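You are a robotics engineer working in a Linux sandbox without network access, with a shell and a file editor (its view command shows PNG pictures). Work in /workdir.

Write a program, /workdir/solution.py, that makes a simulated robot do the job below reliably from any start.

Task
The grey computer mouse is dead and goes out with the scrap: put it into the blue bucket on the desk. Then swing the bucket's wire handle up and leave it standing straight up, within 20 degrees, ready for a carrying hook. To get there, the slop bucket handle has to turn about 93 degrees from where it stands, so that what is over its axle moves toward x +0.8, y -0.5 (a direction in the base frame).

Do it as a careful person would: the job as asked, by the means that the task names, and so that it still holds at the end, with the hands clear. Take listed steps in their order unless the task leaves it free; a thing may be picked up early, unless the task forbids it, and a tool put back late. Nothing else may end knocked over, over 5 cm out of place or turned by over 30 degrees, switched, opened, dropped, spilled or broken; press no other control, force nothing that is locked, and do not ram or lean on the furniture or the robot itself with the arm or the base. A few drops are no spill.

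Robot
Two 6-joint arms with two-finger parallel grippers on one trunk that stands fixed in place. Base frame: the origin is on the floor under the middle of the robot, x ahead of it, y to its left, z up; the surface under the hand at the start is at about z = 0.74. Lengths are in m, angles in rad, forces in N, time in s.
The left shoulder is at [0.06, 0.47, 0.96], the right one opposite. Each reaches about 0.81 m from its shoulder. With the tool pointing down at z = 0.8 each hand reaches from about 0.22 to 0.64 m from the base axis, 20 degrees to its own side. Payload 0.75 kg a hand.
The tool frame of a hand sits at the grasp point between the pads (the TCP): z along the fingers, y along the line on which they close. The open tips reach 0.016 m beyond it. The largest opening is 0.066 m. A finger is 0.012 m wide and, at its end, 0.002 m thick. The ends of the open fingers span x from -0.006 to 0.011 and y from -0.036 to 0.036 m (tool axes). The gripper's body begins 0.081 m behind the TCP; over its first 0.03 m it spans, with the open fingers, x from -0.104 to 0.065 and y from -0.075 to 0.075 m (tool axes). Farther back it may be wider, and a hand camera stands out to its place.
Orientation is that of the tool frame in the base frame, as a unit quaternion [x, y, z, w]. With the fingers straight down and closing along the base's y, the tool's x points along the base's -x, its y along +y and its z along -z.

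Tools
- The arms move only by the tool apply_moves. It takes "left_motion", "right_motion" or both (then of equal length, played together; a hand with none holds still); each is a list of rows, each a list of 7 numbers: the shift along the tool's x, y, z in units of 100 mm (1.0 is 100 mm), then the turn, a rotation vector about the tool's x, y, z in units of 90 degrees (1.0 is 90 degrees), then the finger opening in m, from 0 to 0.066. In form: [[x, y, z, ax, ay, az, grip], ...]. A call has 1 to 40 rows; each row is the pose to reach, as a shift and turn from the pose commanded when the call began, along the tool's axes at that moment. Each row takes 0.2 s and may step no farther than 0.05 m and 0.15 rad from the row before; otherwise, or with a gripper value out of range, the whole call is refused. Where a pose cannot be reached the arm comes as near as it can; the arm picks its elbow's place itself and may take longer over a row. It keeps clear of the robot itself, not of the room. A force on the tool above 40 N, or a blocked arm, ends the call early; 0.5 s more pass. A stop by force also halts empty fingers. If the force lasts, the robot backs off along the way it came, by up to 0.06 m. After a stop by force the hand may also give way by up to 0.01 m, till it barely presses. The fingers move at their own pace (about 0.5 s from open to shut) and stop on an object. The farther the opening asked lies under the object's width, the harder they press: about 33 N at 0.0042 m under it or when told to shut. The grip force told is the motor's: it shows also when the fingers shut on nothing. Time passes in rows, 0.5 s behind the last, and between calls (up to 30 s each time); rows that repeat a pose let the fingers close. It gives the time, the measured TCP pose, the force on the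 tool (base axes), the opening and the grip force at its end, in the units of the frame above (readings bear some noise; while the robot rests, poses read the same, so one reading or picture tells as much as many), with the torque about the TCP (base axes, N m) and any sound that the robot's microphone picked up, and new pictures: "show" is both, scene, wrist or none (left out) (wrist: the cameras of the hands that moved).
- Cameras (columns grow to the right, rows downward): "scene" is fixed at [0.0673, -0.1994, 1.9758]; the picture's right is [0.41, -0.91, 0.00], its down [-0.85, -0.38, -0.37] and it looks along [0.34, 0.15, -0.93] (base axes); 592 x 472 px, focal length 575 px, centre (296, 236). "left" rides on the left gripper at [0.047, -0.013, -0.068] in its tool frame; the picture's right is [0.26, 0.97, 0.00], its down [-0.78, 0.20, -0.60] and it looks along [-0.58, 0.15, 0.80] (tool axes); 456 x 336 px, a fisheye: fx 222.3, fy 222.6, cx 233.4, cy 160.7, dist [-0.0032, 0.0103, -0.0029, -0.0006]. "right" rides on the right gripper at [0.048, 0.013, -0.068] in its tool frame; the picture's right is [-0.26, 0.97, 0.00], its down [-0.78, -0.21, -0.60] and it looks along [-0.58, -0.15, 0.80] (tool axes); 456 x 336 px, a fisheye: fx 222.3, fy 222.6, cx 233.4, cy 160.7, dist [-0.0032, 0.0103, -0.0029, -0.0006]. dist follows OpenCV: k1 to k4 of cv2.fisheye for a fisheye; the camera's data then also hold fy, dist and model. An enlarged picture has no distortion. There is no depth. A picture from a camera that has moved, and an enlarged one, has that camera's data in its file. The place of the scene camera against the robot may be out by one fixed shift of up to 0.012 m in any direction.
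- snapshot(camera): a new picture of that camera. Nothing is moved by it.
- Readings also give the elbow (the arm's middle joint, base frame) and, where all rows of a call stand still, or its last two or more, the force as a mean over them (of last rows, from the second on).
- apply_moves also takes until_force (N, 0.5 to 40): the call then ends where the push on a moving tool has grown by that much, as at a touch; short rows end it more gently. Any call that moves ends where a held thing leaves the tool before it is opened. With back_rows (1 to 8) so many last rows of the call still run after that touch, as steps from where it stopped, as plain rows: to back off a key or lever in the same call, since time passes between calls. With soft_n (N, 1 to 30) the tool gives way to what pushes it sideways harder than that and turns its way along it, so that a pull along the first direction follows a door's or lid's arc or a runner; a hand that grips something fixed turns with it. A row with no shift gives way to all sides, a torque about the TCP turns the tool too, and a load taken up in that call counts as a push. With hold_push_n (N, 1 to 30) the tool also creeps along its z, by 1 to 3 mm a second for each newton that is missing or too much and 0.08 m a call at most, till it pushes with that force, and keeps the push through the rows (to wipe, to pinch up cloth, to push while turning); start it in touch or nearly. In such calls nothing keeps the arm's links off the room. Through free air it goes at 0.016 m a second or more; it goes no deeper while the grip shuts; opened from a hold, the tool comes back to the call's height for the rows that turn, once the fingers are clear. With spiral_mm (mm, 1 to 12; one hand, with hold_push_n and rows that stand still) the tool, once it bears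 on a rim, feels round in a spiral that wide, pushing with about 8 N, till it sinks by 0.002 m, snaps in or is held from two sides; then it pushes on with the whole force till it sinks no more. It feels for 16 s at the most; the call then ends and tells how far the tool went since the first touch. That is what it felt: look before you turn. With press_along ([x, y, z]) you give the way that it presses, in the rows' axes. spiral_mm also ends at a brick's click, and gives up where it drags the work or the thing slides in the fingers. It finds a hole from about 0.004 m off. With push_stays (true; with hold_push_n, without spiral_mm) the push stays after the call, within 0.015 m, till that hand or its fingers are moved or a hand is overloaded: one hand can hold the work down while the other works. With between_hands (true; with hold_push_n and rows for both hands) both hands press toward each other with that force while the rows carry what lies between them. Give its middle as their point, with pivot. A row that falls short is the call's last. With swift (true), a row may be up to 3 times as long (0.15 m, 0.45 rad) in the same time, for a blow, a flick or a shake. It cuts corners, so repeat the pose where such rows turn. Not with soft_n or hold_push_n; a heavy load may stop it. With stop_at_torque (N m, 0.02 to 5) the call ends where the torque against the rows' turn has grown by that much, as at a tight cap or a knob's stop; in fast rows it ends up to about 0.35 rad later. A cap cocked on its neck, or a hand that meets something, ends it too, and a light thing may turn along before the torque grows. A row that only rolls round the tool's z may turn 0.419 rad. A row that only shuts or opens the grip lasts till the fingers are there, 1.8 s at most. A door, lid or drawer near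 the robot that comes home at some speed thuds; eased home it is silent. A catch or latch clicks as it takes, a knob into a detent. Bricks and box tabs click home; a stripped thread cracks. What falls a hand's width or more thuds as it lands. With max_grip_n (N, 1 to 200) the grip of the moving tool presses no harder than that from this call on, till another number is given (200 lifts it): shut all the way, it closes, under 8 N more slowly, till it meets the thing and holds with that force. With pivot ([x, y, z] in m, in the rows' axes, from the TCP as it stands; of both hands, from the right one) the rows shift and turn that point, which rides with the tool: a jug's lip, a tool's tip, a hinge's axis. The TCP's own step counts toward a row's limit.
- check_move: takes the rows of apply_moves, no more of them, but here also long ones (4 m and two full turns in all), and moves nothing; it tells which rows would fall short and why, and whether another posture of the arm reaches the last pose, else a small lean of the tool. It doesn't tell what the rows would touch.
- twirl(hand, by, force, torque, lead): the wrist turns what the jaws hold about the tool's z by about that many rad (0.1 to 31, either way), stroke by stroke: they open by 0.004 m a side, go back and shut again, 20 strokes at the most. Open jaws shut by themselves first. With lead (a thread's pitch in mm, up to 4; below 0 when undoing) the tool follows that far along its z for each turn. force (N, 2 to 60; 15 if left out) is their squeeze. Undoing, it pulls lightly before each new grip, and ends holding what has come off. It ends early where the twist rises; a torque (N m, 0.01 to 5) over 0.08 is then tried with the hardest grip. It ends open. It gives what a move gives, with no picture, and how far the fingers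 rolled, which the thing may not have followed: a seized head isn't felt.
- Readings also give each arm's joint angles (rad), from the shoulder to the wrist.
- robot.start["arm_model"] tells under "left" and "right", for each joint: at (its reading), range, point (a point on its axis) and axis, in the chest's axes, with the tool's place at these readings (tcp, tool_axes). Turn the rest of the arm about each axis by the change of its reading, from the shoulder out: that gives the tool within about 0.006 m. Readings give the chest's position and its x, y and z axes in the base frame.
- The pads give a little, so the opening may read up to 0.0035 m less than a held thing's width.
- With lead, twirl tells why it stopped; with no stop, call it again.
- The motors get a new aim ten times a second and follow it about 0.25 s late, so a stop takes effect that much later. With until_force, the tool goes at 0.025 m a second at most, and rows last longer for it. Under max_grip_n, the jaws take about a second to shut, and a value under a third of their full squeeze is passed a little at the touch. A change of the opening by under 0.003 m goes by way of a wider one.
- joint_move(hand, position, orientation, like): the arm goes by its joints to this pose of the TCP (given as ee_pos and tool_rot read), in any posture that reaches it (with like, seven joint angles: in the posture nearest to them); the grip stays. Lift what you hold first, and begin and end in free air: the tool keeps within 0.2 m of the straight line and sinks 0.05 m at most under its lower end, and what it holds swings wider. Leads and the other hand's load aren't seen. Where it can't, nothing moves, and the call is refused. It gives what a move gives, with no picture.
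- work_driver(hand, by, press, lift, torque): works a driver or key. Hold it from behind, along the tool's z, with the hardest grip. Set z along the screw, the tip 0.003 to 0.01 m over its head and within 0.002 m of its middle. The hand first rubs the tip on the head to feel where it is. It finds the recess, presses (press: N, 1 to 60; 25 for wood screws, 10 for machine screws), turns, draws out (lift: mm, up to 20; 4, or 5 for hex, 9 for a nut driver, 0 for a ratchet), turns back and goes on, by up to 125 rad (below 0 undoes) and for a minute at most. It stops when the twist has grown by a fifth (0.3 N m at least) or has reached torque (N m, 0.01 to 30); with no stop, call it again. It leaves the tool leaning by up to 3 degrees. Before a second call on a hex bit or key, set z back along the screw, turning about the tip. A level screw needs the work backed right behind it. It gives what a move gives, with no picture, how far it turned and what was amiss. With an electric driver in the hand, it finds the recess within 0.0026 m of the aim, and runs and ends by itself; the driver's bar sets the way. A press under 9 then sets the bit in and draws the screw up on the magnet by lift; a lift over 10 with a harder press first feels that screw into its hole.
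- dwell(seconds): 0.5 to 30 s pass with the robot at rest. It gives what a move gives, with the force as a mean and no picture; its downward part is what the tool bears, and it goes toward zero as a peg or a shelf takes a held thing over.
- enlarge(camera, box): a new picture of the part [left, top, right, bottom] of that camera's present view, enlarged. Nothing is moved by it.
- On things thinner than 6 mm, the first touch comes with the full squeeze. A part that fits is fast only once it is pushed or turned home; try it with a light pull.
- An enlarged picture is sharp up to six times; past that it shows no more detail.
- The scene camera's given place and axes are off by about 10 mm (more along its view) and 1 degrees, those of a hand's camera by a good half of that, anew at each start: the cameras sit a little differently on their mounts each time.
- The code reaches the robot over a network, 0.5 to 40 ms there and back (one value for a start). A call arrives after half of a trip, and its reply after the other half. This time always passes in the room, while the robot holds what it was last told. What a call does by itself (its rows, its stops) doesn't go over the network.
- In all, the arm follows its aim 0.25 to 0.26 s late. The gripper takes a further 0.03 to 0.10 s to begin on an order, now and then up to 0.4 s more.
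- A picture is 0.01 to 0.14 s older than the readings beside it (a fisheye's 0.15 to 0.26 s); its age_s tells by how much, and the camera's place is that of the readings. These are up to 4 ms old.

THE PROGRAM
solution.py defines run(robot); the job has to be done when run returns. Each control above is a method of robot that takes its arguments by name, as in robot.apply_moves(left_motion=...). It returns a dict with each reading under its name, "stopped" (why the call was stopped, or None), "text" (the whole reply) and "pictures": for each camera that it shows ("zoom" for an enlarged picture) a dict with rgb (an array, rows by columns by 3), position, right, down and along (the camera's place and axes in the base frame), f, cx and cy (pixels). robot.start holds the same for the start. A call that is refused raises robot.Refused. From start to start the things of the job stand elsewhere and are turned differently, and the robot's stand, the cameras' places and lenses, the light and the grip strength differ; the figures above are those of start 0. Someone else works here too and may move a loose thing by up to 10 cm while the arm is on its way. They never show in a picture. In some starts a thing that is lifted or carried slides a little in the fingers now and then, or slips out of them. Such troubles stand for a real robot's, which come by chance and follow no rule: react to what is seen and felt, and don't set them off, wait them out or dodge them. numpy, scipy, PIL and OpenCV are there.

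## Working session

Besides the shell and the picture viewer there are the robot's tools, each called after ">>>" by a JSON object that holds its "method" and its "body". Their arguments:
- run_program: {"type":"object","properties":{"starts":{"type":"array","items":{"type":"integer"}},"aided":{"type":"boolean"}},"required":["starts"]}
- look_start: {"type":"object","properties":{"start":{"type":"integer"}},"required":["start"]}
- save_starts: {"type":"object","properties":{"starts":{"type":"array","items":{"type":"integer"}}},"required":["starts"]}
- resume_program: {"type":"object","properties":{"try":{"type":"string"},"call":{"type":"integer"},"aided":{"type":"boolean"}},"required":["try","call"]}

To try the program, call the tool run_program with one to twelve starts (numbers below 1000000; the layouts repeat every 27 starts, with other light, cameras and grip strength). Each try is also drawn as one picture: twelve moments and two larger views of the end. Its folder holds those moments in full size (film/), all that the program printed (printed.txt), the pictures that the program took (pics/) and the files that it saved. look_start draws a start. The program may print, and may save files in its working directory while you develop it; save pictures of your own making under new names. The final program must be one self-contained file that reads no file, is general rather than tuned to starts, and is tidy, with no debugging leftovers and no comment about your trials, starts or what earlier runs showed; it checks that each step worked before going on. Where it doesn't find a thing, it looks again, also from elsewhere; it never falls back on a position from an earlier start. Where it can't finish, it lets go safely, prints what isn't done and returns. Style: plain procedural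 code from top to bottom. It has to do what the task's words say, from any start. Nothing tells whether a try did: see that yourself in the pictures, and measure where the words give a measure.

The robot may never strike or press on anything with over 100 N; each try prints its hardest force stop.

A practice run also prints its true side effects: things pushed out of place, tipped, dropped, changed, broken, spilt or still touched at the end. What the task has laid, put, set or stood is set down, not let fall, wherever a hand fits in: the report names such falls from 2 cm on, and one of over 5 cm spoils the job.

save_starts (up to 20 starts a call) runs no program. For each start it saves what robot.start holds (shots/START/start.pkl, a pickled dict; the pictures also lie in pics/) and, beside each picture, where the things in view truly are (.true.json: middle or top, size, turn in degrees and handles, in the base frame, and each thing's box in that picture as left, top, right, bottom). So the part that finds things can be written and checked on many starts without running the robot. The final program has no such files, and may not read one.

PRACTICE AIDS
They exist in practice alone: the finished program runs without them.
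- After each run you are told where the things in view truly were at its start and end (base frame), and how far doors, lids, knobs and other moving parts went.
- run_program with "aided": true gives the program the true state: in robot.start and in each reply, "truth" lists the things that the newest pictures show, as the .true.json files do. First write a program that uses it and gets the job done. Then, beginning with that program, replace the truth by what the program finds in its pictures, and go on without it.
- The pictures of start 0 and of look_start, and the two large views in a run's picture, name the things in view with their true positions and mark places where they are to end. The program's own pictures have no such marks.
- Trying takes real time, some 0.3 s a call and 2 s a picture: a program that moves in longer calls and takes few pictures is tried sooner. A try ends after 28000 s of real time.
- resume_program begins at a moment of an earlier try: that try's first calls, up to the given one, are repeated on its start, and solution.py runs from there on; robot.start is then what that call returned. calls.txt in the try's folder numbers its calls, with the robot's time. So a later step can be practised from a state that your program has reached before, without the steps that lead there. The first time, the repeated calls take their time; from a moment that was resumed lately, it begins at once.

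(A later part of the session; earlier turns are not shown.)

```bash
cd /workdir && cat dev/parts/22_looks.py dev/parts/24_belief.py dev/parts/26_clear.py
```

```text
# ---------------------------------------------------------------- how things look

def solid(points, shade, against=0):
    """A convex part. `against` is 1 if it is lighter than any background, -1 if darker, else 0."""
    hull = ConvexHull(points)
    edges = [(i, j, *np.delete(corners, k)) for i, corners in enumerate(hull.simplices)
             for k, j in enumerate(hull.neighbors[i]) if i < j]
    edges = np.array(edges)
    return {"faces": np.unique(hull.equations.round(5), axis=0), "sides": hull.equations[edges[:, :2]],
            "ends": hull.points[edges[:, 2:]], "middle": hull.points.mean(0), "shade": shade, "against": against}


def ring(a, b, z, count=24, centre=(0.0, 0.0)):
    return heading(np.arange(count) * 2 * np.pi / count) * [a, b, 0] + [*centre, z]


def dome(centre, a, b, c):
    return np.vstack([ring(a * np.cos(t), b * np.cos(t), centre[2] + c * np.sin(t), 20, centre[:2])
                      for t in np.linspace(0, 1.4, 6)])


def prism(profile, y0, y1):
    return np.array([[x, y, z] for x, z in profile for y in (y0, y1)])


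def strokes(corners, z):
    corners = np.column_stack([corners, np.full(len(corners), z)])
    return np.stack([corners[:-1], corners[1:]], 1)


BUTTON = [(0.002, 0.0305), (-0.0012, 0.0363), (0.02, 0.0348), (0.028, 0.0327), (0.0555, 0.019), (0.057, 0.0155), (0.0535, 0.0142)]
MOUSE_PARTS = [
    solid(np.vstack([ring(0.0582, 0.0313, z, 20, (-0.003, 0.0)) for z in (0.001, 0.0055)]), 0, -1),
    solid(dome((-0.003, 0.0, 0.0057), 0.057, 0.03, 0.031), 2),
    solid(dome((-0.0117, -0.0153, 0.0025), 0.037, 0.024, 0.0215), 1),
    solid(prism(BUTTON, 0.0036, 0.0205), 3),
    solid(prism(BUTTON, -0.0036, -0.0205), 3),
    solid(prism(ring(0.006, 0.006, 0, 10, (0.0265, 0.0298))[:, :2], -0.0032, 0.0032), 0, -1),
]
MOUSE_SKIN = np.unique(np.vstack([part["ends"][:, 0] for part in MOUSE_PARTS]), axis=0)
BUCKET_PARTS = [
    solid(np.vstack([ring(FOOT_RADIUS, FOOT_RADIUS, DESK_TOP, 36), ring(MOUTH_RADIUS, MOUTH_RADIUS, BUCKET_TOP - 0.006, 36)]), 1, 1),
    solid(np.vstack([np.vstack([ring(RIM_RADIUS, RIM_RADIUS, z, 48), ring(0.045, 0.045, z, 24, (0.045 - SPOUT_RADIUS, 0))])
                     for z in (BUCKET_TOP - 0.01, BUCKET_TOP - 0.002)]), 1, 1),
]
GRIP_PARTS = [solid(prism(ring(GRIP_THICK, GRIP_THICK, 0, 12, (WIRE_RADIUS, 0))[:, :2], -GRIP_HALF, GRIP_HALF), 1, 1)]
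WIRE = strokes(WIRE_RADIUS * heading(np.linspace(-1.5, 1.5, 41))[:, :2], 0.0)
FINGER_TIP = np.array([[x, y, z] for x, z in ((0.008, 0.0138), (-0.003, 0.0166)) for y in (-0.0004, 0.0002)]
                      + [[x, y, -0.033] for x in (0.0188, -0.0147) for y in (0.002, 0.018)])
FINGER_ROOT = np.array([[x, y, z] for x, z in ((0.019, -0.03), (-0.014, -0.03), (0.026, -0.05), (0.022, -0.075), (-0.034, -0.075))
                        for y in (0.002, 0.026)])
DESK_LINES = np.vstack([
    strokes(np.vstack([CUT_OUT[::-1] * [1, -1], CUT_OUT]), DESK_TOP),
    strokes([(0.77, -0.063), (0.684, 0.098), (0.665, 0.091), (0.798, -0.231), (0.665, -0.555), (0.684, -0.561), (0.77, -0.401)], 0.845),
    strokes(ring(0.032, 0.032, 0, 16, (0.238, -0.62))[:, :2], DESK_TOP),
    *[strokes(np.array([(0.172, 0.64), (0.188, 0.678), (0.23, 0.695), (0.55, 0.695)]) * [1, side], DESK_TOP) for side in (1, -1)],
    strokes([(0.19, 0.39), (0.307, 0.39), (0.307, 0.432), (0.19, 0.432)], 0.748),
])
# The size (m) of the details by which each thing is told.
GRAIN = {"mouse": 0.002, "bucket": 0.005, "handle": 0.003, "desk": 0.006, "left": 0.0008, "right": 0.0008}


def finger_parts(points, width):
    return [solid((points + [0, width / 2, 0]) * [1, side, 1], 0) for side in (1, -1)]


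def parts_of(world, thing):
    if thing in HANDS:
        return finger_parts(FINGER_TIP, world[thing]["width"])
    return {"mouse": MOUSE_PARTS, "bucket": BUCKET_PARTS, "handle": GRIP_PARTS, "desk": []}[thing]


def crossing(part, points, eye, margin=0.0):
    """Where the lines from the points (0) to the eye (1) enter and leave a part; NaN if they miss it."""
    normals, offsets = part["faces"][:, :3], part["faces"][:, 3] - margin
    rate = (eye - points) @ normals.T + 1e-12
    at = -(points @ normals.T + offsets) / rate
    enter, leave = np.where(rate < 0, at, -np.inf).max(1), np.where(rate > 0, at, np.inf).min(1)
    return np.where(enter < leave, [enter, leave], np.nan)


def past_bucket(points, eye):
    """Which points, given in the bucket's frame, are neither hidden by it nor in line with its rim."""
    enter = np.array([crossing(part, points, eye)[0] for part in BUCKET_PARTS])
    level = points + (eye - points) * (BUCKET_TOP - 0.003 - points[:, 2:]) / (eye[2] - points[:, 2:] + 1e-9)
    off_rim = np.hypot(level[:, 0], level[:, 1]) - MOUTH_RADIUS
    inside = (np.hypot(points[:, 0], points[:, 1]) < FOOT_RADIUS) & (points[:, 2] < AXLE_HEIGHT)
    return np.where(inside, off_rim < 0, ~np.any((enter > 0) & (enter < 1), 0)) & (np.abs(off_rim) > 0.007)


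def dotted(ends, spacing):
    """Points at even spacing on these strokes, and the strokes' directions there."""
    along = ends[:, 1] - ends[:, 0]
    run = np.r_[0, np.cumsum(np.linalg.norm(along, axis=1))]
    marks = np.arange(spacing / 2, run[-1], spacing)
    k = np.searchsorted(run, marks) - 1
    return ends[k, 0] + unit(along[k]) * (marks - run[k])[:, None], unit(along[k])


def silhouette(parts, eye, spacing):
    """Rows of point, direction and contrast (1: lighter inside, -1: darker, 0: either) on the parts' visible outlines."""
    rows = []
    for part in parts:
        facing = part["sides"] @ np.r_[eye, 1] > 0
        points, along = dotted(part["ends"][facing[:, 0] != facing[:, 1]], spacing)
        along *= np.sign(np.sum(np.cross(along, points - eye) * (points - part["middle"]), 1))[:, None]
        contrast, depth, shown = np.full(len(points), part["against"]), np.full(len(points), -np.inf), np.ones(len(points), bool)
        for other in parts:
            if other is not part:
                leave = crossing(other, points, eye)[1]
                nearer = leave > depth
                depth[nearer], contrast[nearer] = leave[nearer], np.sign(part["shade"] - other["shade"])
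                shown[nearer] = part["shade"] != other["shade"]
        rows.append(np.column_stack([points, along, contrast])[shown & (depth < 0)])
    return np.vstack(rows)


def wire_outline(eye, spacing):
    points, along = dotted(WIRE[np.abs(WIRE[:, :, 1]).min(1) > GRIP_HALF], 2 * spacing)
    shown = ~(crossing(GRIP_PARTS[0], points, eye, WIRE_THICK)[1] > 0)
    points, along = points[shown], along[shown]
    aside = WIRE_THICK * unit(np.cross(along, points - eye))
    return np.vstack([np.column_stack([points + side * aside, side * along, np.zeros(len(points))]) for side in (1, -1)])


# ---------------------------------------------------------------- what is believed, and how surely

# The unknowns, with how far off each may be at first. An arm's joints are off by a steady part and by
# a part ("play") that changes with the posture; cameras by a shift and a turn in their own axes.
DOUBT = {
    "desk": [0.1, 0.3],
    "bucket": [0.3, 0.3, 0.01],
    "handle": [0.02],
    "mouse": [0.3, 0.3, 0.0015, 3.0, 0.015, 0.015],
    "scene camera": [0.008, 0.008, 0.014, 0.011, 0.011, 0.011],
    **{hand + part: doubt for hand in HANDS for part, doubt in (
        ("", [0.014, 0.022, 0.03, 0.045, 0.05, 0.05]),
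        (" play", [0.004, 0.005, 0.007, 0.008, 0.008, 0.008]),
        (" camera", [0.004, 0.004, 0.006, 0.008, 0.008, 0.008]))},
}
ENDS = np.cumsum([len(doubt) for doubt in DOUBT.values()])
SLOT = {name: slice(end - len(doubt), end) for (name, doubt), end in zip(DOUBT.items(), ENDS)}


def chain(a, b):
    """The pose b, given in the frame a."""
    return a[0] + (a[1] @ b[0][..., None])[..., 0], a[1] @ b[1]


def inverse(a):
    return -a[1].T @ a[0], a[1].T


def camera_pose(picture):
    return np.array(picture["position"]), Rotation.from_matrix(
        np.column_stack([picture[k] for k in ("right", "down", "along")])).as_matrix()


def frame(world, name, state=None):
    """Origin and axes of a thing, a hand or a camera, by the believed state or by other states."""
    state = world["state"] if state is None else state
    v = state[..., SLOT[name]]
    if name in HANDS:
        return tool_pose(name, world[name]["read"] + v + state[..., SLOT[name + " play"]])
    if name.endswith("camera"):
        mounted = chain(world[name], (v[..., :3], spin(v[..., 3:])))
        return mounted if name == "scene camera" else chain(frame(world, name.split()[0], state), mounted)
    if name == "mouse":
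        axes = turn(2, v[..., 3]) @ turn(0, v[..., 4]) @ turn(1, v[..., 5])
        pose = v[..., :3] - axes @ PINCH, axes
        return chain(frame(world, world["holder"], state), pose) if world["holder"] else pose
    if name == "handle":
        return chain(frame(world, "bucket", state), (AXLE_HEIGHT * UP, turn(1, -v[..., 0])))
    return v[..., :2] @ np.eye(2, 3), turn(2, v[..., 2] if name == "bucket" else 0 * v[..., 0])


def other_hand(hand):
    return HANDS[hand == "left"]


def joint_error(world, hand):
    return world["state"][SLOT[hand]] + world["state"][SLOT[hand + " play"]]


def joints(world, hand):
    """The angles at which an arm's joints are believed to stand."""
    return world[hand]["read"] + joint_error(world, hand)


def load_of(world, hand):
    """The mouse's pose in the tool frame, if that hand holds it."""
    return chain(inverse(frame(world, hand)), frame(world, "mouse")) if world["holder"] == hand else None


def loosened(cover, name, doubt):
    """The covariance with more doubt about one of the unknowns."""
    cover = cover.copy()
    cover[SLOT[name], SLOT[name]] += np.diag(np.square(doubt))
    return cover


def assume(world, name, values, doubt):
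    """Begin anew with one of the unknowns."""
    world["state"][SLOT[name]] = values
    world["cover"][SLOT[name], :] = world["cover"][:, SLOT[name]] = 0
    world["cover"] = loosened(world["cover"], name, doubt)


def pixels(picture, eye, points):
    x, y, z = np.moveaxis((points - eye[0][..., None, :]) @ eye[1], -1, 0)
    if picture.get("model") == "fisheye":
        off = np.hypot(x, y) + 1e-9
        angle = np.arctan2(off, z)
        scale = angle * np.polyval([*picture["dist"][::-1], 1], np.minimum(angle, 1.5) ** 2) / off
    else:
        scale = 1 / np.maximum(z, 1e-3)
    return np.stack([picture["cx"] + picture["f"] * scale * x, picture["cy"] + picture.get("fy", picture["f"]) * scale * y], -1)


def sighted(world, picture, thing, points, state):
    """The pixels of points that are given in a thing's own frame."""
    origin, axes = frame(world, thing, state)
    eye = frame(world, picture["camera"] + " camera", state)
    return pixels(picture, eye, origin[..., None, :] + points @ np.swapaxes(axes, -1, -2))


def outline(world, picture, thing, state):
    """The edges that a thing would show: their points, pixels, outward normals and contrasts, and pixels per metre."""
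    camera = picture["camera"]
    eye, (origin, axes) = frame(world, camera + " camera", state), frame(world, thing, state)
    spacing = 1.5 * GRAIN[thing]
    if thing == "desk":
        rows = np.pad(np.hstack(dotted(DESK_LINES, spacing)), ((0, 0), (0, 1)))
    else:
        rows = silhouette(parts_of(world, thing), (eye[0] - origin) @ axes, spacing)
    if thing == "handle":
        rows = np.vstack([rows, wire_outline((eye[0] - origin) @ axes, spacing)])
    points = origin + rows[:, :3] @ axes.T
    at = pixels(picture, eye, points)
    normals = unit(pixels(picture, eye, points + 1e-4 * rows[:, 3:6] @ axes.T) - at)[:, ::-1] * [1, -1]
    height, width = picture["clear"].shape
    shown = picture["clear"][np.clip(at[:, 1], 0, height - 1).astype(int), np.clip(at[:, 0], 0, width - 1).astype(int)]
    if thing in HANDS:
        shown = rows[:, 2] > FINGER_ROOT[:, 2].max()
    elif thing != "bucket":
        centre, turned = frame(world, "bucket", state)
        shown &= past_bucket((points - centre) @ turned, (eye[0] - centre) @ turned)
    return {"thing": thing, "points": rows[shown, :3], "at": at[shown], "normals": normals[shown], "contrast": rows[shown, 6],
            "scale": picture["f"] / np.linalg.norm(points.mean(0) - eye[0]), "whole": len(rows)}


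def settle(world, picture, marks, state, cover):
    """The state that best fits both the belief and the edges found, its covariance, and what misfit is left."""
    trust = np.linalg.inv(cover)
    for _ in range(3):
        trials = state + 1e-5 * np.eye(len(state) + 1, len(state))
        misfit = np.hstack([np.sum((sighted(world, picture, m["thing"], m["points"], trials) - m["found"]) * m["normals"], -1) / m["blur"]
                            for m in marks])
        slope, misfit = (misfit[:-1] - misfit[-1]) / 1e-5, misfit[-1]
        share = np.hstack([m["weight"] * min(1.0, 12 / (m["weight"].sum() + 1)) for m in marks])
        weight = share / (1 + misfit ** 2)
        sharpness = trust + (slope * weight) @ slope.T
        state = state - np.linalg.solve(sharpness, trust @ (state - world["state"]) + slope @ (weight * misfit))
    change = state - world["state"]
    return state, np.linalg.inv(sharpness), change @ trust @ change + share @ np.log1p(misfit ** 2)


# ---------------------------------------------------------------- finding things in pictures

def prepared(world, camera, picture):
    """A picture with a mask of what the robot itself does not hide."""
    picture = dict(picture, camera=camera)
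    eye = frame(world, camera + " camera")
    clear = np.zeros(picture["rgb"].shape[:2], np.uint8)
    clear[3:-3, 3:-3] = 1
    for hand in HANDS:
        if hand == camera:
            for part in finger_parts(FINGER_TIP, world[hand]["width"]) + finger_parts(FINGER_ROOT, world[hand]["width"]):
                rim = cv2.convexHull(sighted(world, picture, hand, dotted(part["ends"], 0.002)[0], None).astype(np.int32))
                cv2.polylines(cv2.fillConvexPoly(clear, rim, 0), [rim], True, 0, 7)
        else:
            for centre, radius in zip(*arm_balls(hand, joints(world, hand))):
                if (centre - eye[0]) @ eye[1][:, 2] > 0.05:
                    u, v = pixels(picture, eye, centre[None])[0]
                    cv2.circle(clear, (int(u), int(v)), int(picture["f"] * (radius + 0.012) / np.linalg.norm(centre - eye[0])), 0, -1)
    if camera == "scene":
        shelf = SHELF_FRONT + frame(world, "desk")[0][0]
        for slab in (grid([shelf, shelf + 0.4], [-0.8, 1.0], [SHELF_TOP]), grid([-0.1, BEAM_FRONT], [-0.6, 0.6], [BEAM_TOP])):
            cv2.fillConvexPoly(clear, cv2.convexHull(pixels(picture, eye, slab).astype(np.int32)), 0)
    else:
        clear &= cv2.circle(np.zeros_like(clear), (int(picture["cx"]), int(picture["cy"])), int(1.04 * picture["f"]), 1, -1)
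    picture["clear"] = clear > 0
    return picture


def slopes(picture, thing, blur):
    """The picture's gradient, in units of the least that counts as an edge: of blueness for the bucket, else of brightness."""
    rgb = cv2.GaussianBlur(picture["rgb"].astype(np.float32), (0, 0), blur)
    grey = rgb.mean(2)
    patch = (int(8 * blur) | 1,) * 2
    tone, gain = grey, float(blur) / 0.012 / (cv2.blur(grey, patch) + 20)
    if thing == "bucket":
        blue = (rgb[..., 2] - rgb[..., 0]) / (rgb[..., 2] + 15)
        cast = np.median(blue[np.abs(blue) < 0.25])
        tone = rgb[..., 2] * (1 - cast) - rgb[..., 0]
        gain *= 0.4 * np.clip((0.22 + cast - cv2.erode(blue, np.ones(patch))) / 0.08, 0, 1)
    return np.dstack(np.gradient(tone)[::-1]) * gain[..., None]


def seek(world, picture, thing, states, reach):
    """Shift a thing's outline over the picture, by up to `reach` (m), for each of these states: (score, state, edges), best first."""
    drawn = [(state, outline(world, picture, thing, state)) for state in states]
    cell = max(GRAIN[thing] * drawn[0][1]["scale"], 1.0)
    g = slopes(picture, thing, max(0.7, 0.35 * cell))
    size = np.linalg.norm(g, axis=2)
    u, v = np.moveaxis(g / (size[..., None] + 1e-6), -1, 0)
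    field = np.dstack([u, v, u * u - v * v, 2 * u * v]) * (size ** 2 / (size ** 2 + 1))[..., None]
    field = cv2.GaussianBlur(cv2.resize(field, None, fx=1 / cell, fy=1 / cell, interpolation=cv2.INTER_AREA), (0, 0), 0.7)
    span = int(reach * drawn[0][1]["scale"] / cell)
    finds = []
    for state, edges in drawn:
        if len(edges["at"]) < 12:
            continue
        cells = np.round((edges["at"] + 0.5) / cell - 0.5).astype(int)
        corner, (u, v), sign = cells.min(0), edges["normals"].T, edges["contrast"]
        stamp = np.zeros((*(cells.max(0) - corner + 1)[::-1], 4), np.float32)
        even = 1 - 0.4 * np.abs(sign)
        np.add.at(stamp, tuple((cells - corner).T[::-1]), np.column_stack([-0.6 * sign * u, -0.6 * sign * v, even * (u * u - v * v), even * 2 * u * v]))
        window = cv2.warpAffine(field, np.column_stack([np.eye(2), span - corner]), (stamp.shape[1] + 2 * span, stamp.shape[0] + 2 * span))
        _, score, _, where = cv2.minMaxLoc(cv2.matchTemplate(window, stamp, cv2.TM_CCORR))
        edges["found"] = edges["at"] + (np.array(where) - span) * cell
        finds.append((score / np.sqrt(len(cells) * edges["whole"]), state, edges))
    return sorted(finds, key=lambda find: -find[0])


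def match(gradient, edges, blur):
    """Look across each expected edge for the real one, about `blur` pixels off."""
    steps = np.linspace(-2.5, 2.5, 21) * max(blur, 1.0)
    spots = (edges["at"][:, None] + steps[:, None] * edges["normals"][:, None]).astype(np.float32)
    g = cv2.remap(gradient, spots, None, cv2.INTER_LINEAR)
    across = np.sum(g * edges["normals"][:, None], -1)
    across = np.where(edges["contrast"][:, None] == 0, np.abs(across), np.maximum(-across * edges["contrast"][:, None], 0))
    worth = (across ** 2 / (np.sum(g * g, -1) + 1e-6)) ** 4 * across ** 2 / (across ** 2 + 1)
    before, here, after = across[:, :-2], across[:, 1:-1], across[:, 2:]
    worth = worth[:, 1:-1] * (here >= before) * (here > after)
    best = np.arange(len(g)), np.argmax(worth * here ** 0.3 * np.exp(-0.25 * (steps[1:-1] / steps[14]) ** 2), 1)
    part = 0.5 * (before - after)[best] / np.minimum((before - 2 * here + after)[best], -1e-6)
    off = steps[1:-1][best[1]] + np.clip(part, -0.5, 0.5) * (steps[1] - steps[0])
    return dict(edges, found=edges["at"] + off[:, None] * edges["normals"], weight=worth[best], blur=blur, off=off)


def borne(edges):
    """How well each matched edge point bears the outline out, from 0 to 1."""
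    return edges["weight"] * np.exp(-0.25 * (edges["off"] / edges["blur"]) ** 2)


def refine(world, picture, find, cover):
    """Fit a find to the picture's edges: the share of its outline that is borne out, the state and the matched edges."""
    _, state, edges = find
    grain = max(GRAIN[edges["thing"]] * edges["scale"], 1.0)
    gradient = slopes(picture, edges["thing"], max(0.7, 0.25 * grain))
    pins = [dict(edges, normals=np.tile(way, (len(edges["at"]), 1)), weight=np.full(len(edges["at"]), 1e4), blur=2 * grain)
            for way in np.eye(2)]
    for _ in range(2):
        state = settle(world, picture, pins, state, cover)[0]
    for share in (1.5, 1.0, 0.7, 0.5, 0.35, 0.3):
        edges = outline(world, picture, edges["thing"], state)
        if len(edges["at"]) < 12:
            return 0.0, state, edges
        edges = match(gradient, edges, max(share * grain, 0.6))
        state = settle(world, picture, [edges], state, cover)[0]
    return borne(edges).sum() / max(len(edges["at"]), 0.5 * edges["whole"]), state, edges


def guessed(world, name, values):
    """States like the believed one, but for these values of one unknown."""
    states = np.tile(world["state"], (len(values), 1))
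    states[:, SLOT[name]] = values
    return states


def grid(*axes):
    return np.stack(np.meshgrid(*axes, indexing="ij"), -1).reshape(-1, len(axes))


def believe(world, picture, marks, state, loose):
    """Take matched edges into the belief; as a thing that was moved, if they do not agree with what was known."""
    still, moved = (settle(world, picture, marks, state, cover) for cover in (world["cover"], loose))
    world["state"], world["cover"], _ = still if still[2] < moved[2] + 12 else moved


# ---------------------------------------------------------------- keeping clear

def within(world, thing, points):
    """The points' x, y and z in a thing's own frame."""
    origin, axes = frame(world, thing)
    return np.moveaxis((points - origin) @ axes, -1, 0)


def furniture_distance(world, points):
    x, y, z = within(world, "desk", points)
    off = y - MONITOR_CENTRE[1]
    screen = np.maximum(MONITOR_RADIUS - np.hypot(x - MONITOR_CENTRE[0], np.clip(off, -MONITOR_HALF, MONITOR_HALF)), 0.6 - x)
    square = np.maximum(screen, 0) ** 2 + np.maximum(np.abs(off) - MONITOR_HALF, 0) ** 2
    for box in FURNITURE:
        square = np.minimum(square, sum((v - np.clip(v, low, high)) ** 2 for v, (low, high) in zip((x, y, z), box)))
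    return np.minimum(np.sqrt(square), np.hypot(np.maximum(points[..., 0] - BEAM_FRONT, 0), np.maximum(z - BEAM_TOP, 0)))


def desk_distance(world, points):
    return points[..., 2] - DESK_TOP


def desk_under(world, points):
    """How far these points are from leaving the open part of the desk."""
    x, y, _ = within(world, "desk", points)
    return np.min([x - np.interp(np.abs(y), CUT_OUT[:, 1], CUT_OUT[:, 0]), 0.66 - x, 0.62 - np.abs(y)], 0)


def bucket_distance(world, points):
    x, y, z = within(world, "bucket", points)
    r, wall = np.hypot(x, y), np.interp(z, [DESK_TOP, BUCKET_TOP], [FOOT_RADIUS, MOUTH_RADIUS]) - 0.002
    lip = np.hypot(r - (RIM_RADIUS - 0.005), z - (BUCKET_TOP - 0.005)) - 0.005
    return np.minimum(np.hypot(r - wall, np.maximum(z - BUCKET_TOP, 0)) - 0.003, lip)


def handle_distance(world, points):
    out, along, across = within(world, "handle", points)
    wire = np.hypot(np.hypot(np.maximum(out, 0), along) - WIRE_RADIUS, np.hypot(across, np.minimum(out, 0))) - WIRE_THICK
    grip = np.hypot(np.hypot(out - WIRE_RADIUS, across), np.maximum(np.abs(along) - GRIP_HALF + GRIP_THICK, 0))
    return np.minimum(wire, grip - GRIP_THICK)


def ball_distance(points, centres, radii):
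    square = np.sum(points ** 2, -1)[..., None] - 2 * points @ centres.T + np.sum(centres ** 2, -1)
    return (np.sqrt(np.abs(square)) - radii).min(-1)


def mouse_distance(world, points):
    origin, axes = frame(world, "mouse")
    return ball_distance(points, origin + MOUSE_BALLS[:, :3] @ axes.T, MOUSE_BALLS[:, 3])


OBSTACLES = {"furniture": furniture_distance, "desk": desk_distance, "bucket": bucket_distance,
             "handle": handle_distance, "mouse": mouse_distance}


def clearance(world, hand, q, load=None, touch=(), skip=()):
    """The least gap (m) round the arm at the postures q, or -1 where it cannot stand so.

    The fingers and their load may touch what `touch` names; what `skip` names is left out."""
    fit = joint_room(q - joint_error(world, hand)) > 0.06
    gap = np.full(fit.shape, -1.0)
    points, radii = arm_balls(hand, q[fit], OPEN, load)
    other = other_hand(hand)
    centres, sizes = arm_balls(other, PARKED[other] if "other arm" in skip else joints(world, other))
    d = ball_distance(points, centres[::3], sizes[::3] + 0.035)
    for name, distance in OBSTACLES.items():
        if name not in skip and not (name == "mouse" and load):
            some = slice(LINK_ENDS[4] if name in touch else None)
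            d[:, some] = np.minimum(d[:, some], distance(world, points[:, some]))
    inner, outer = slice(0, LINK_ENDS[1], 2), slice(LINK_ENDS[3], None)
    own = (np.linalg.norm(points[:, outer, None] - points[:, None, inner], axis=-1) - radii[inner]).min(-1)
    foot = np.linalg.norm(points[:, outer] - SHOULDER[hand] + 0.06 * UP, axis=-1) - 0.11
    d[:, outer] = np.minimum(d[:, outer], np.minimum(own, foot))
    gap[fit] = (d - radii).min(-1)
    return gap


def between(a, b):
    n = int(np.abs((b - a) * [1, 1, 1, 0.4, 0.5, 0.3]).max() / 0.035) + 2
    return a + np.linspace(0, 1, n)[:, None] * (b - a)


def route(world, hand, goal, margin):
    """Postures from where the arm stands to the goal that keep it clear of everything and its load over the desk, or None."""
    start, load = joints(world, hand), load_of(world, hand)
    rng = np.random.default_rng(0)
    weight = np.array([1, 1, 0.8, 0.3, 0.4, 0.2])

    def gaps(q):
        if load is None:
            return clearance(world, hand, q)[None]
        carried = chain(tool_pose(hand, q), load)[0]
        return np.array([clearance(world, hand, q, load), desk_under(world, carried) - 0.15 * desk_distance(world, carried)])

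    ends = np.array([start, goal])
    at_ends = gaps(ends)[:, None]

    def free(q):
        eased = at_ends - 0.004 + 0.3 * np.sum(((q[:, None] - ends) * weight) ** 2, -1)
        return np.all(gaps(q) >= np.minimum(margin, eased.min(-1)), 0)

    if free(between(start, goal)).all():
        return between(start, goal)[1:]
    trees = [([start], [-1]), ([goal], [-1])]
    low, high = np.maximum(ends.min(0) - 0.8, JOINT_LOW), np.minimum(ends.max(0) + 0.8, JOINT_HIGH)
    for k in range(600):
        target, met = rng.uniform(low, high), False
        for reach, (nodes, parents) in zip((12, None), trees[::1 if k % 2 else -1]):
            nearest = np.argmin(np.linalg.norm((np.array(nodes) - target) * weight, axis=1))
            steps = between(nodes[nearest], target)[1:reach]
            count = np.argmin(np.r_[free(steps), False])
            if count == 0:
                break
            target, met = steps[count - 1], reach is None and count == len(steps)
            nodes.append(target)
            parents.append(nearest)
        if met:
            break
    else:
        return None
    halves = []
    for nodes, parents in trees:
        trail = [len(nodes) - 1]
        while parents[trail[-1]] >= 0:
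            trail.append(parents[trail[-1]])
        halves.append([nodes[i] for i in trail])
    corners = halves[0][::-1] + halves[1][1:]
    path = np.vstack([between(a, b) for a, b in zip(corners, corners[1:])])
    for _ in range(80):
        i, j = np.sort(rng.choice(len(path), 2, replace=False))
        cut = between(path[i], path[j])
        if free(cut).all():
            path = np.vstack([path[:i], cut, path[j + 1:]])
    return path[1:]
```

```bash
cd /workdir && cat dev/parts/28_plan.py dev/parts/30_motion.py
```

```text
# ---------------------------------------------------------------- planning

PARKED = {"left": np.array([0.5, -0.7, 1.9, 0.0, 1.7, 0.0]), "right": np.array([0.0, -0.75, 2.25, 0.0, 1.45, 0.0])}
STAND_OFF = 0.08                  # from where a hand takes its first close look
ROOMY = 0.004                     # the least worth at which a plan is not cramped
PRESS = 0.005                     # how far below a surface a load is aimed, so that it surely rests on it
MOUSE_SEAT = DESK_TOP + 0.0015    # between the bare desk and the top of the mouse pad


def optimum(worth, centre, spread, first=1500, rounds=5, count=200):
    """The best worth and values that a narrowing random search finds within centre +- spread."""
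    rng = np.random.default_rng(1)
    best, width = np.zeros((1, len(centre))), 1.0
    for n in [first] + [count] * rounds:
        trials = best[rng.integers(len(best), size=n)] + width * rng.uniform(-1, 1, (n, len(centre)))
        trials = np.vstack([best, np.clip(trials, -1, 1)])
        worths = np.nan_to_num(worth(centre + trials * spread), nan=-9.0)
        best, width = trials[np.argsort(-worths)[:8]], min(0.55 * width, 0.4)
    return worths.max(), centre + best[0] * spread


def ease(q):
    """A small cost (m of clearance) for postures near a joint's limit."""
    return 0.06 * np.minimum(joint_room(q) - 0.3, 0)


def hold(tilt, side):
    """The tool's pose in the mouse's frame for a pinch of its buttons; a tilt above 0 leans the hand beyond the nose."""
    axes = turn(1, tilt) @ tool_axes(-UP, np.multiply.outer(np.where(side > 0, 1, -1), [0.0, 1.0, 0.0]))
    rearward = np.multiply.outer(np.minimum(tilt, 0), [0.018, 0.0, -0.005])
    return PINCH + rearward - PAD * axes[..., 2], axes


def backed(pose, by):
    return pose[0] - by * pose[1][..., 2], pose[1]


def pinch_worth(world, hand, mouse, tilt, side):
    """How freely a hand comes to this hold on a mouse that lies so."""
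    origin, axes = hold(tilt, side)
    body = origin[:, None] + LINK_BALLS[4][:, :3] @ np.swapaxes(axes, 1, 2)
    over = (ball_distance(body, MOUSE_BALLS[:, :3], MOUSE_BALLS[:, 3]) - LINK_BALLS[4][:, 3]).min(1)
    q = np.array([posture(hand, *backed(chain(mouse, (origin, axes)), by)) for by in (0.0, STAND_OFF)])
    gap = np.minimum(clearance(world, hand, q, touch=["desk"], skip=["mouse", "other arm"]), over)
    return (np.minimum(gap, 0.035) + ease(q)).min(0) - 0.004 * np.abs(q[1] - q[0]).max(-1) - 0.008 * (side > 0)


def bucket_postures(world, hand, load, v, height):
    """Postures that hold the mouse at a height over the bucket's floor; v is its shift, yaw, roll and pitch."""
    centre = frame(world, "bucket")[0]
    way = SHOULDER[hand] - centre
    axes = turn(2, np.arctan2(way[1], way[0]) + v[..., 2]) @ turn(0, v[..., 3]) @ turn(1, v[..., 4])
    lowest = (axes[..., 2, :] @ MOUSE_SKIN.T).min(-1)
    origin = centre + np.stack([v[..., 0], v[..., 1], BUCKET_FLOOR + height - lowest], -1)
    return posture(hand, *chain((origin, axes), inverse(load)))


def floor_pose(world, hand, load, height, inertia, **effort):
    """How well, and how, a held mouse can be brought so low in the bucket: clear of the wall and as flat as may be."""
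    def worth(v):
        q = bucket_postures(world, hand, load, v, height)
        gap = clearance(world, hand, q, load, touch=["desk"], skip=["other arm"])
        rolled = q[:, 5] - joints(world, hand)[5]
        return np.minimum(gap, 0.02) + 0.3 * ease(q) - 0.008 * v[:, 4] ** 2 - 0.03 * v[:, 3] ** 2 - inertia * rolled ** 2

    return optimum(worth, np.array([0, 0, 0, 0, -0.3]), np.array([0.05, 0.05, np.pi, 0.25, 1.0]), **effort)


def plan_entry(world, hand, bottom):
    """The least gap on the way, and the postures that take the mouse, held as it is, from above the rim down to a height."""
    load = load_of(world, hand)
    v = floor_pose(world, hand, load, bottom, 0.001, first=6000, rounds=7)[1]
    path = [bucket_postures(world, hand, load, v, bottom)]
    for height in np.linspace(bottom, BUCKET_TOP - BUCKET_FLOOR + 0.04, 16)[1:]:
        def worth(trials):
            q = bucket_postures(world, hand, load, trials, height)
            gap = clearance(world, hand, np.array([q, (q + path[-1]) / 2]), load, touch=["desk"]).min(0)
            return np.minimum(gap, 0.035) + 0.3 * ease(q) - 0.03 * np.sum((q - path[-1]) ** 2, -1)

        v = optimum(worth, v, np.array([0.015, 0.015, 0.1, 0.08, 0.15]), first=100, rounds=2, count=60)[1]
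        path.append(bucket_postures(world, hand, load, v, height))
    path = np.array(path[::-1])
    return clearance(world, hand, path, load, touch=["desk"]).min(), path


def place_worth(world, pose):
    """How safely the mouse lies at these poses: off the desk's edge, the bucket and the furniture."""
    balls = pose[0][:, None] + MOUSE_BALLS[:, :3] @ np.swapaxes(pose[1], 1, 2)
    gaps = [0.6 * desk_under(world, balls), bucket_distance(world, balls) - 0.02, furniture_distance(world, balls) - 0.02]
    return np.minimum(np.min(gaps, (0, 2)), 0.035)


def plan_pick(world):
    """Hand, tilt and side for the next pick, and where to set the mouse down; no place if it can go into the bucket.

    Only the nearer arm reaches the bucket's floor, and best with the mouse's nose toward it."""
    mouse, tilts = frame(world, "mouse"), np.radians([-45, -25, 0, 25, 45])
    near = min(HANDS, key=lambda hand: np.linalg.norm(frame(world, "bucket")[0] - SHOULDER[hand]))
    into = {side: [floor_pose(world, near, inverse(hold(tilt, side)), -PRESS, 0.0, rounds=4, count=100)[0] for tilt in tilts]
            for side in (-1, 1)}

    def last_worth(pose, tilt, side):
        entry = np.where(side > 0, np.interp(tilt, tilts, into[1]) - 0.002, np.interp(tilt, tilts, into[-1]))
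        worths = np.array([pinch_worth(world, near, pose, tilt, side) - 0.004 * tilt ** 2, 0.015 + np.maximum(entry, -0.06)])
        return 0.8 * worths.min(0) + 0.2 * worths.mean(0)

    def place(v):
        return v[..., 2:4] @ np.eye(2, 3) + MOUSE_SEAT * UP, turn(2, v[..., 4] * np.sign(SHOULDER[near][1]))

    direct, v = optimum(lambda v: last_worth(mouse, v[:, 0], v[:, 1]), np.zeros(2), np.array([0.85, 1]), first=200, rounds=1)
    plans = [(direct + 0.01, near, *v, None)]
    for hand in HANDS if direct < ROOMY else ():
        def worth(v, blend=0.3):
            first = pinch_worth(world, hand, mouse, v[:, 0], v[:, 1]) - 0.004 * v[:, 0] ** 2
            pose = place(np.where(first[:, None] > -ROOMY, v, np.nan))
            worths = np.array([first, pinch_worth(world, hand, pose, v[:, 0], v[:, 1]), place_worth(world, pose),
                               last_worth(pose, v[:, 5], -1)])
            return (1 - blend) * worths.min(0) + blend * worths.mean(0)

        v = optimum(worth, np.array([0, 0, 0.38, 0.0, 2.2, 0.45]), np.array([0.85, 1, 0.14, 0.3, 0.8, 0.4]), first=8000, rounds=7)[1]
        plans.append((np.nan_to_num(worth(v[None], 0.0)[0], nan=-9.0), hand, v[0], v[1], place(v)))
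    return max(plans, key=lambda plan: plan[0])[1:]


def shove_path(mouse, v):
    """Where a shove leaves the mouse, and the tool's poses for it.

    v tells at which bearing round the mouse the fingertips push, how far, and the hand's lean and side."""
    touch = heading(v[..., 0]) * [0.05, 0.028, 0]
    way = -unit(heading(v[..., 0]) * [0.028, 0.05, 0])
    length, lean = v[..., 1:2], v[..., 2:3]
    axes = tool_axes(-np.cos(lean) * UP - np.sin(lean) * way, np.where(v[..., 3:4] > 0, 1, -1) * np.cross(UP, way))
    pushing = touch - 0.015 * np.maximum(lean, 0) * way + 0.018 * UP - 0.015 * axes[..., 2]
    beside = pushing - 0.012 * way
    above = beside + 0.02 * UP - 0.06 * axes[..., 2]
    angle = length[..., 0] * np.cross(touch, way)[..., 2] / 0.035 ** 2    # pushed off its middle, the mouse turns
    half, whole = (chain(mouse, ((turn(2, t * angle / 2) @ (t * length * way)[..., None])[..., 0], turn(2, t * angle))) for t in (0.5, 1))
    steps = (mouse, above), (mouse, beside), (half, pushing), (whole, pushing), (whole, beside), (whole, above)
    return whole, [chain(pose, (point, axes)) for pose, point in steps]


def plan_shove(world):
    """By which hand and how the mouse is best pushed to where it is easier to take; None if no hand gets at it."""
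    plans = []
    for hand in HANDS:
        def worth(v):
            moved, poses = shove_path(frame(world, "mouse"), v)
            q = np.array([posture(hand, *pose) for pose in poses])
            q[:, (joint_room(q).min(0) < 0.1) | (np.abs(np.diff(q, axis=0)).max((0, 2)) > 1)] = np.nan
            gap = clearance(world, hand, q, touch=["desk"], skip=["mouse", "other arm"]).min(0)
            after = np.maximum(pinch_worth(world, hand, moved, v[:, 4], -1), -0.02) + place_worth(world, moved)
            return np.where(gap > 0.005, 2 * np.minimum(gap, 0.02) + after - 0.1 * v[:, 1] - 0.005 * v[:, 2], gap - 2)

        best, v = optimum(worth, np.array([0, 0.065, 0, 0, 0]), np.array([np.pi, 0.04, 0.8, 1, 0.85]), first=4000)
        plans.append((best, hand, v))
    best, hand, v = max(plans, key=lambda plan: plan[0])
    return (hand, v) if best > -1 else None


def lifting_axes(world, lift, v):
    """At a lift from the side where the handle lies: the wire's axes (outward, along, onward) and the tool's.

    The stance v tells where on the wire's arc the fingers are (0 at the grip), and the hand's tilt about
    the wire, its swing along the wire and its twist."""
    wire = turn(2, world["state"][SLOT["bucket"]][2] + world["handle side"]) @ turn(1, -lift) @ turn(2, v[..., 0])
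    return wire, wire @ turn(1, -v[..., 1]) @ turn(2, v[..., 2]) @ turn(0, v[..., 3]) @ tool_axes([-1.0, 0.0, 0.0], UP)


def girth(v):
    """The handle's half thickness where the fingers meet it."""
    return np.interp(np.abs(v[..., :1]), [0.24, 0.34], [GRIP_THICK, WIRE_THICK])


def scoop_pose(world, v, rise, deeper=0.0):
    """The tool's pose as its lower fingertip goes from under the lying handle (rise 0) up past the rim (1)."""
    wire, axes = lifting_axes(world, 0.0, v)
    nearer = np.sum(axes @ (FINGER_TIP[0] - FINGER_TIP[2]) * wire[..., 0], -1, keepdims=True) < 0
    corner = np.where(nearer, FINGER_TIP[0], FINGER_TIP[2]) - np.sign(np.cos(v[..., 3:4])) * [0, OPEN / 2, 0]
    height = 0.032 * rise - (0.007 + (girth(v) + 0.012) / np.cos(v[..., 1:2])) * (1 - rise)
    radius = RIM_RADIUS + girth(v) - np.interp(height, [0.019, 0.032], [0.004, 0.009]) - deeper
    tip = frame(world, "handle")[0] + radius * wire[..., 0] + height * UP
    return chain((tip, axes), (-corner, np.eye(3)))


def pushing_pose(world, lift, v, across=0.0):
    """The tool's pose with the handle at this lift lying on the lower finger (across 0), the upper one (1) or between.

    The handle does not slide up a steeply tilted pad, so there it stays near the fingertip."""
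    wire, axes = lifting_axes(world, lift, v)
    slack = OPEN - 2 * girth(v)[..., 0] - 0.024 * np.abs(np.sin(v[..., 3]))
    depth = np.interp(v[..., 1], [0.0, 0.4], [0.022, 0.011]) / np.cos(v[..., 2]) ** 0.7
    seat = np.stack([0.0025 + 0 * slack, np.sign(np.cos(v[..., 3])) * slack * (across - 0.5), 0.015 - depth], -1)
    return chain((frame(world, "handle")[0] + WIRE_RADIUS * wire[..., 0], axes), (-seat, np.eye(3)))


def sweep_pose(world, low, high, share):
    """The tool's pose from where the handle has cleared the rim (share 0) to upright (1), between two stances."""
    first = np.arcsin((0.32 + 0.1 * low[..., 1]) / np.maximum(np.cos(low[..., 0]), 0.55))
    low = low - np.multiply.outer(np.clip(low[..., 1], 0, first), [0, 1, 0, 0])
    return pushing_pose(world, first + share * (np.pi / 2 - first), low + share * (high - low))


def plan_lift(world):
    """How well the handle can be swung up, by which hand, and that hand's low and high stances."""
    def stances(v):
        return v[..., :4], v[..., [0, 4, 5, 6]]

    plans = []
    for hand, twist, (arc, spread) in product(HANDS, (0, np.pi), ((0.0, 0.22), (0.78, 0.33), (-0.78, 0.33))):
        def worth(v):
            under, sweep = scoop_pose(world, v, 0.0), [sweep_pose(world, *stances(v), share) for share in np.linspace(0, 1, 6)]
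            q = np.array([posture(hand, *pose) for pose in (backed(under, STAND_OFF), under, *sweep, backed(sweep[-1], 0.06))])
            q[:, joint_room(q).min(0) < 0.06] = np.nan
            gap = clearance(world, hand, q, touch=["bucket"], skip=["handle", "mouse"])
            awkward = (v - [0, 0.5, 0, twist, -0.2, 0, twist]) ** 2 @ [0.02, 0.02, 0.006, 0.06, 0.004, 0.004, 0.02]
            thin = 1.5 * (GRIP_THICK - girth(v)[:, 0])
            return (np.minimum(gap, 0.03) + 0.6 * ease(q)).min(0) - awkward - thin - 0.004 * np.sum(np.diff(q, axis=0) ** 2, (0, 2))

        best, v = optimum(worth, np.array([arc, 0.35, 0, twist, -0.45, 0, twist]), np.array([spread, 0.55, 1.05, 0.3, 0.55, 1.1, 0.5]),
                          first=3000, rounds=7, count=150)
        plans.append((best, hand, *stances(v)))
    return max(plans, key=lambda plan: plan[0])


def plan_lookout(world, point):
    """How well a hand's camera can be brought to look at a point: the worth, the hand and its posture."""
    plans = []
    for hand in HANDS:
        def stand(v):
            axes = turn(0, v[..., 0]) @ turn(1, v[..., 1]) @ tool_axes(-UP, heading(v[..., 2]))
            return point - v[..., 3:] * (axes @ [-0.35, 0, 0.94]), axes

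        def worth(v):
            q, eye = posture(hand, *stand(v)), chain(stand(v), world[hand + " camera"])[0]
            ray = point + np.linspace(0.1, 1, 12)[:, None, None] * (eye - point)
            view = np.minimum(bucket_distance(world, ray), furniture_distance(world, ray)).min(0)
            return np.minimum(clearance(world, hand, q), 0.05) + ease(q) + 0.5 * np.minimum(view, 0.07) - 0.02 * v[:, 3]

        best, v = optimum(worth, np.array([0, 0, 0, 0.25]), np.array([0.7, 0.7, np.pi, 0.1]))
        plans.append((best, hand, posture(hand, *stand(v))))
    return max(plans, key=lambda plan: plan[0])


# ---------------------------------------------------------------- moving the arms

def note(world, reply):
    """Take in the readings. What was learnt of an arm's play fades as it moves on."""
    for hand in HANDS:
        read = np.delete(reply[hand + "_joint angles"], 2) * JOINT_SIGN[hand]
        keep, play = np.exp(-np.linalg.norm(read - world[hand].get("read", read))), hand + " play"
        world["state"][SLOT[play]] *= keep
        world["cover"][SLOT[play], :] *= keep
        world["cover"][:, SLOT[play]] *= keep
        world["cover"] = loosened(world["cover"], play, np.sqrt(1 - keep ** 2) * np.array(DOUBT[play]))
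        world[hand].update(read=read, width=reply[hand + "_grip_width"])


def rest(world, hand):
    """After a stop, an arm is commanded to where it stands."""
    world[hand].update(aim=tool_pose(hand, world[hand]["read"]), lead=np.zeros(6))


def lever(hand, q):
    """How far the hand's weight stands out from the shoulder; the shoulder's friction grows with it."""
    centre, axes = links(hand, q)[3]
    return np.linalg.norm((centre + 0.06 * axes[:, 0] - SHOULDER[hand])[:2])


def resample(hand, path, step):
    """The path as rows of even pace, with a gentle beginning and end."""
    t = np.linspace(0, len(path) - 1, 20 * len(path) + 200)
    fine = np.column_stack([np.interp(t, np.arange(len(path)), joint) for joint in path.T])
    p, r = tool_pose(hand, fine)
    twist = np.linalg.norm(rotvec(r[1:] @ np.swapaxes(r[:-1], 1, 2)), axis=1)
    cost = np.max([np.linalg.norm(np.diff(p, axis=0), axis=1) / step, twist / min(0.1, 6 * step),
                   np.abs(np.diff(fine, axis=0)).max(1) / 0.12], axis=0)
    run = np.r_[0, np.cumsum(cost)]
    pace = np.r_[0.5, np.ones(max(0, int(np.ceil(run[-1] - 1.3)))), 0.55, 0.25]
    marks = np.cumsum(pace) / pace.sum() * run[-1]
    return np.column_stack([np.interp(marks, run, joint) for joint in fine.T])


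def send(world, hand, positions, axes, **options):
    """Play tool poses as rows. Tells whether they ran without a stop."""
    arm = world[hand]
    for k in range(0, len(positions), 40):
        (p0, r0), p, r = arm["aim"], positions[k:k + 40], axes[k:k + 40]
        rows = np.column_stack([(p - p0) @ r0 * 10, rotvec(r0.T @ r) / (np.pi / 2), np.full(len(p), arm["grip"])])
        reply = world["robot"].apply_moves(**{hand + "_motion": rows.tolist()}, **options)
        note(world, reply)
        arm["aim"] = p[-1], r[-1]
        if reply["stopped"]:
            rest(world, hand)
            return False
    return True


def drive(world, hand, path, step=0.03):
    """Follow postures; the command leads each joint by what friction holds it back."""
    arm = world[hand]
    goals = resample(hand, np.vstack([arm["read"], path - joint_error(world, hand)]), step)
    commands, turned_at, wanted = [], arm["read"].copy(), arm["lead"].copy()
    for goal in np.vstack([goals, goals[-1]]):
        moving = np.abs(goal - turned_at) > 0.003
        full = FRICTION * np.sign(goal - turned_at)
        if full[1] < 0:
            full[1] = -arm["lag"] * lever(hand, goal)
        wanted[moving], turned_at[moving] = full[moving], goal[moving]
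        arm["lead"] = arm["lead"] + np.clip(wanted - arm["lead"], -0.018, 0.018)
        commands.append(np.clip(goal + arm["lead"], JOINT_LOW, JOINT_HIGH))
    if not send(world, hand, *tool_pose(hand, np.array(commands))):
        return False
    arm["lead"] = commands[-1] - arm["read"]
    if np.abs(arm["lead"]).max() > 0.12:
        return repose(world, hand, goals[-1])
    learn(arm, hand, goals[-1], rising=wanted[1] < 0)
    return True


def learn(arm, hand, goal, rising):
    """Put a part of the miss down to the rising shoulder's friction, and a part of the rest to where the command stands."""
    miss = np.clip(arm["read"] - goal, -0.02, 0.02)
    if rising and lever(hand, goal) > 0.25:
        arm["lag"] = np.clip(arm["lag"] + 0.6 * miss[1] / lever(hand, goal), 0.03, 0.15)
        miss[1] = 0.0
    (p0, r0), (p1, r1) = tool_pose(hand, goal), tool_pose(hand, goal + 0.35 * miss)
    arm["aim"] = arm["aim"][0] + p1 - p0, r1 @ r0.T @ arm["aim"][1]


def repose(world, hand, q):
    """Go to a posture by the joints, when the wrist has ended up turned another way than planned."""
    robot, (p, r) = world["robot"], tool_pose(hand, q)
    try:
        reply = robot.joint_move(hand=hand, position=p.tolist(), orientation=Rotation.from_matrix(r).as_quat().tolist(),
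                                 like=np.insert(q * JOINT_SIGN[hand], 2, 0.0).tolist())
    except robot.Refused:
        rest(world, hand)
        return False
    note(world, reply)
    world[hand].update(aim=(p, r), lead=np.clip(q - world[hand]["read"], -0.06, 0.06))
    if reply["stopped"]:
        rest(world, hand)
    return not reply["stopped"]


def glide(world, hand, poses, step=0.015, exact=False):
    """Move the tool in straight lines through these poses; with `exact`, correct until it is at the last."""
    for _ in range(3 if exact else 1):
        path = joints(world, hand)[None]
        for pose in poses:
            path = np.vstack([path, straight(hand, path[-1], *pose)])
            if joint_room(path[1:] - joint_error(world, hand)).min() < 0 or np.abs(np.diff(path, axis=0)).max() > 1.0:
                return False
        if not drive(world, hand, path[1:], step):
            return False
        poses = poses[-1:]
        if np.linalg.norm(frame(world, hand)[0] - poses[0][0]) < 0.0025:
            break
    return True


def fingers(world, hand, opening):
    """Open or shut the fingers with the arm at rest."""
    world[hand]["grip"] = opening
    p, r = world[hand]["aim"]
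    return send(world, hand, np.tile(p, (4, 1)), np.tile(r, (4, 1, 1)))


def back_off(world, hand, by):
    """Draw the fingers straight back, or as far as the arm can."""
    return any(glide(world, hand, [backed(frame(world, hand), share * by)]) for share in (1.0, 0.5))
```

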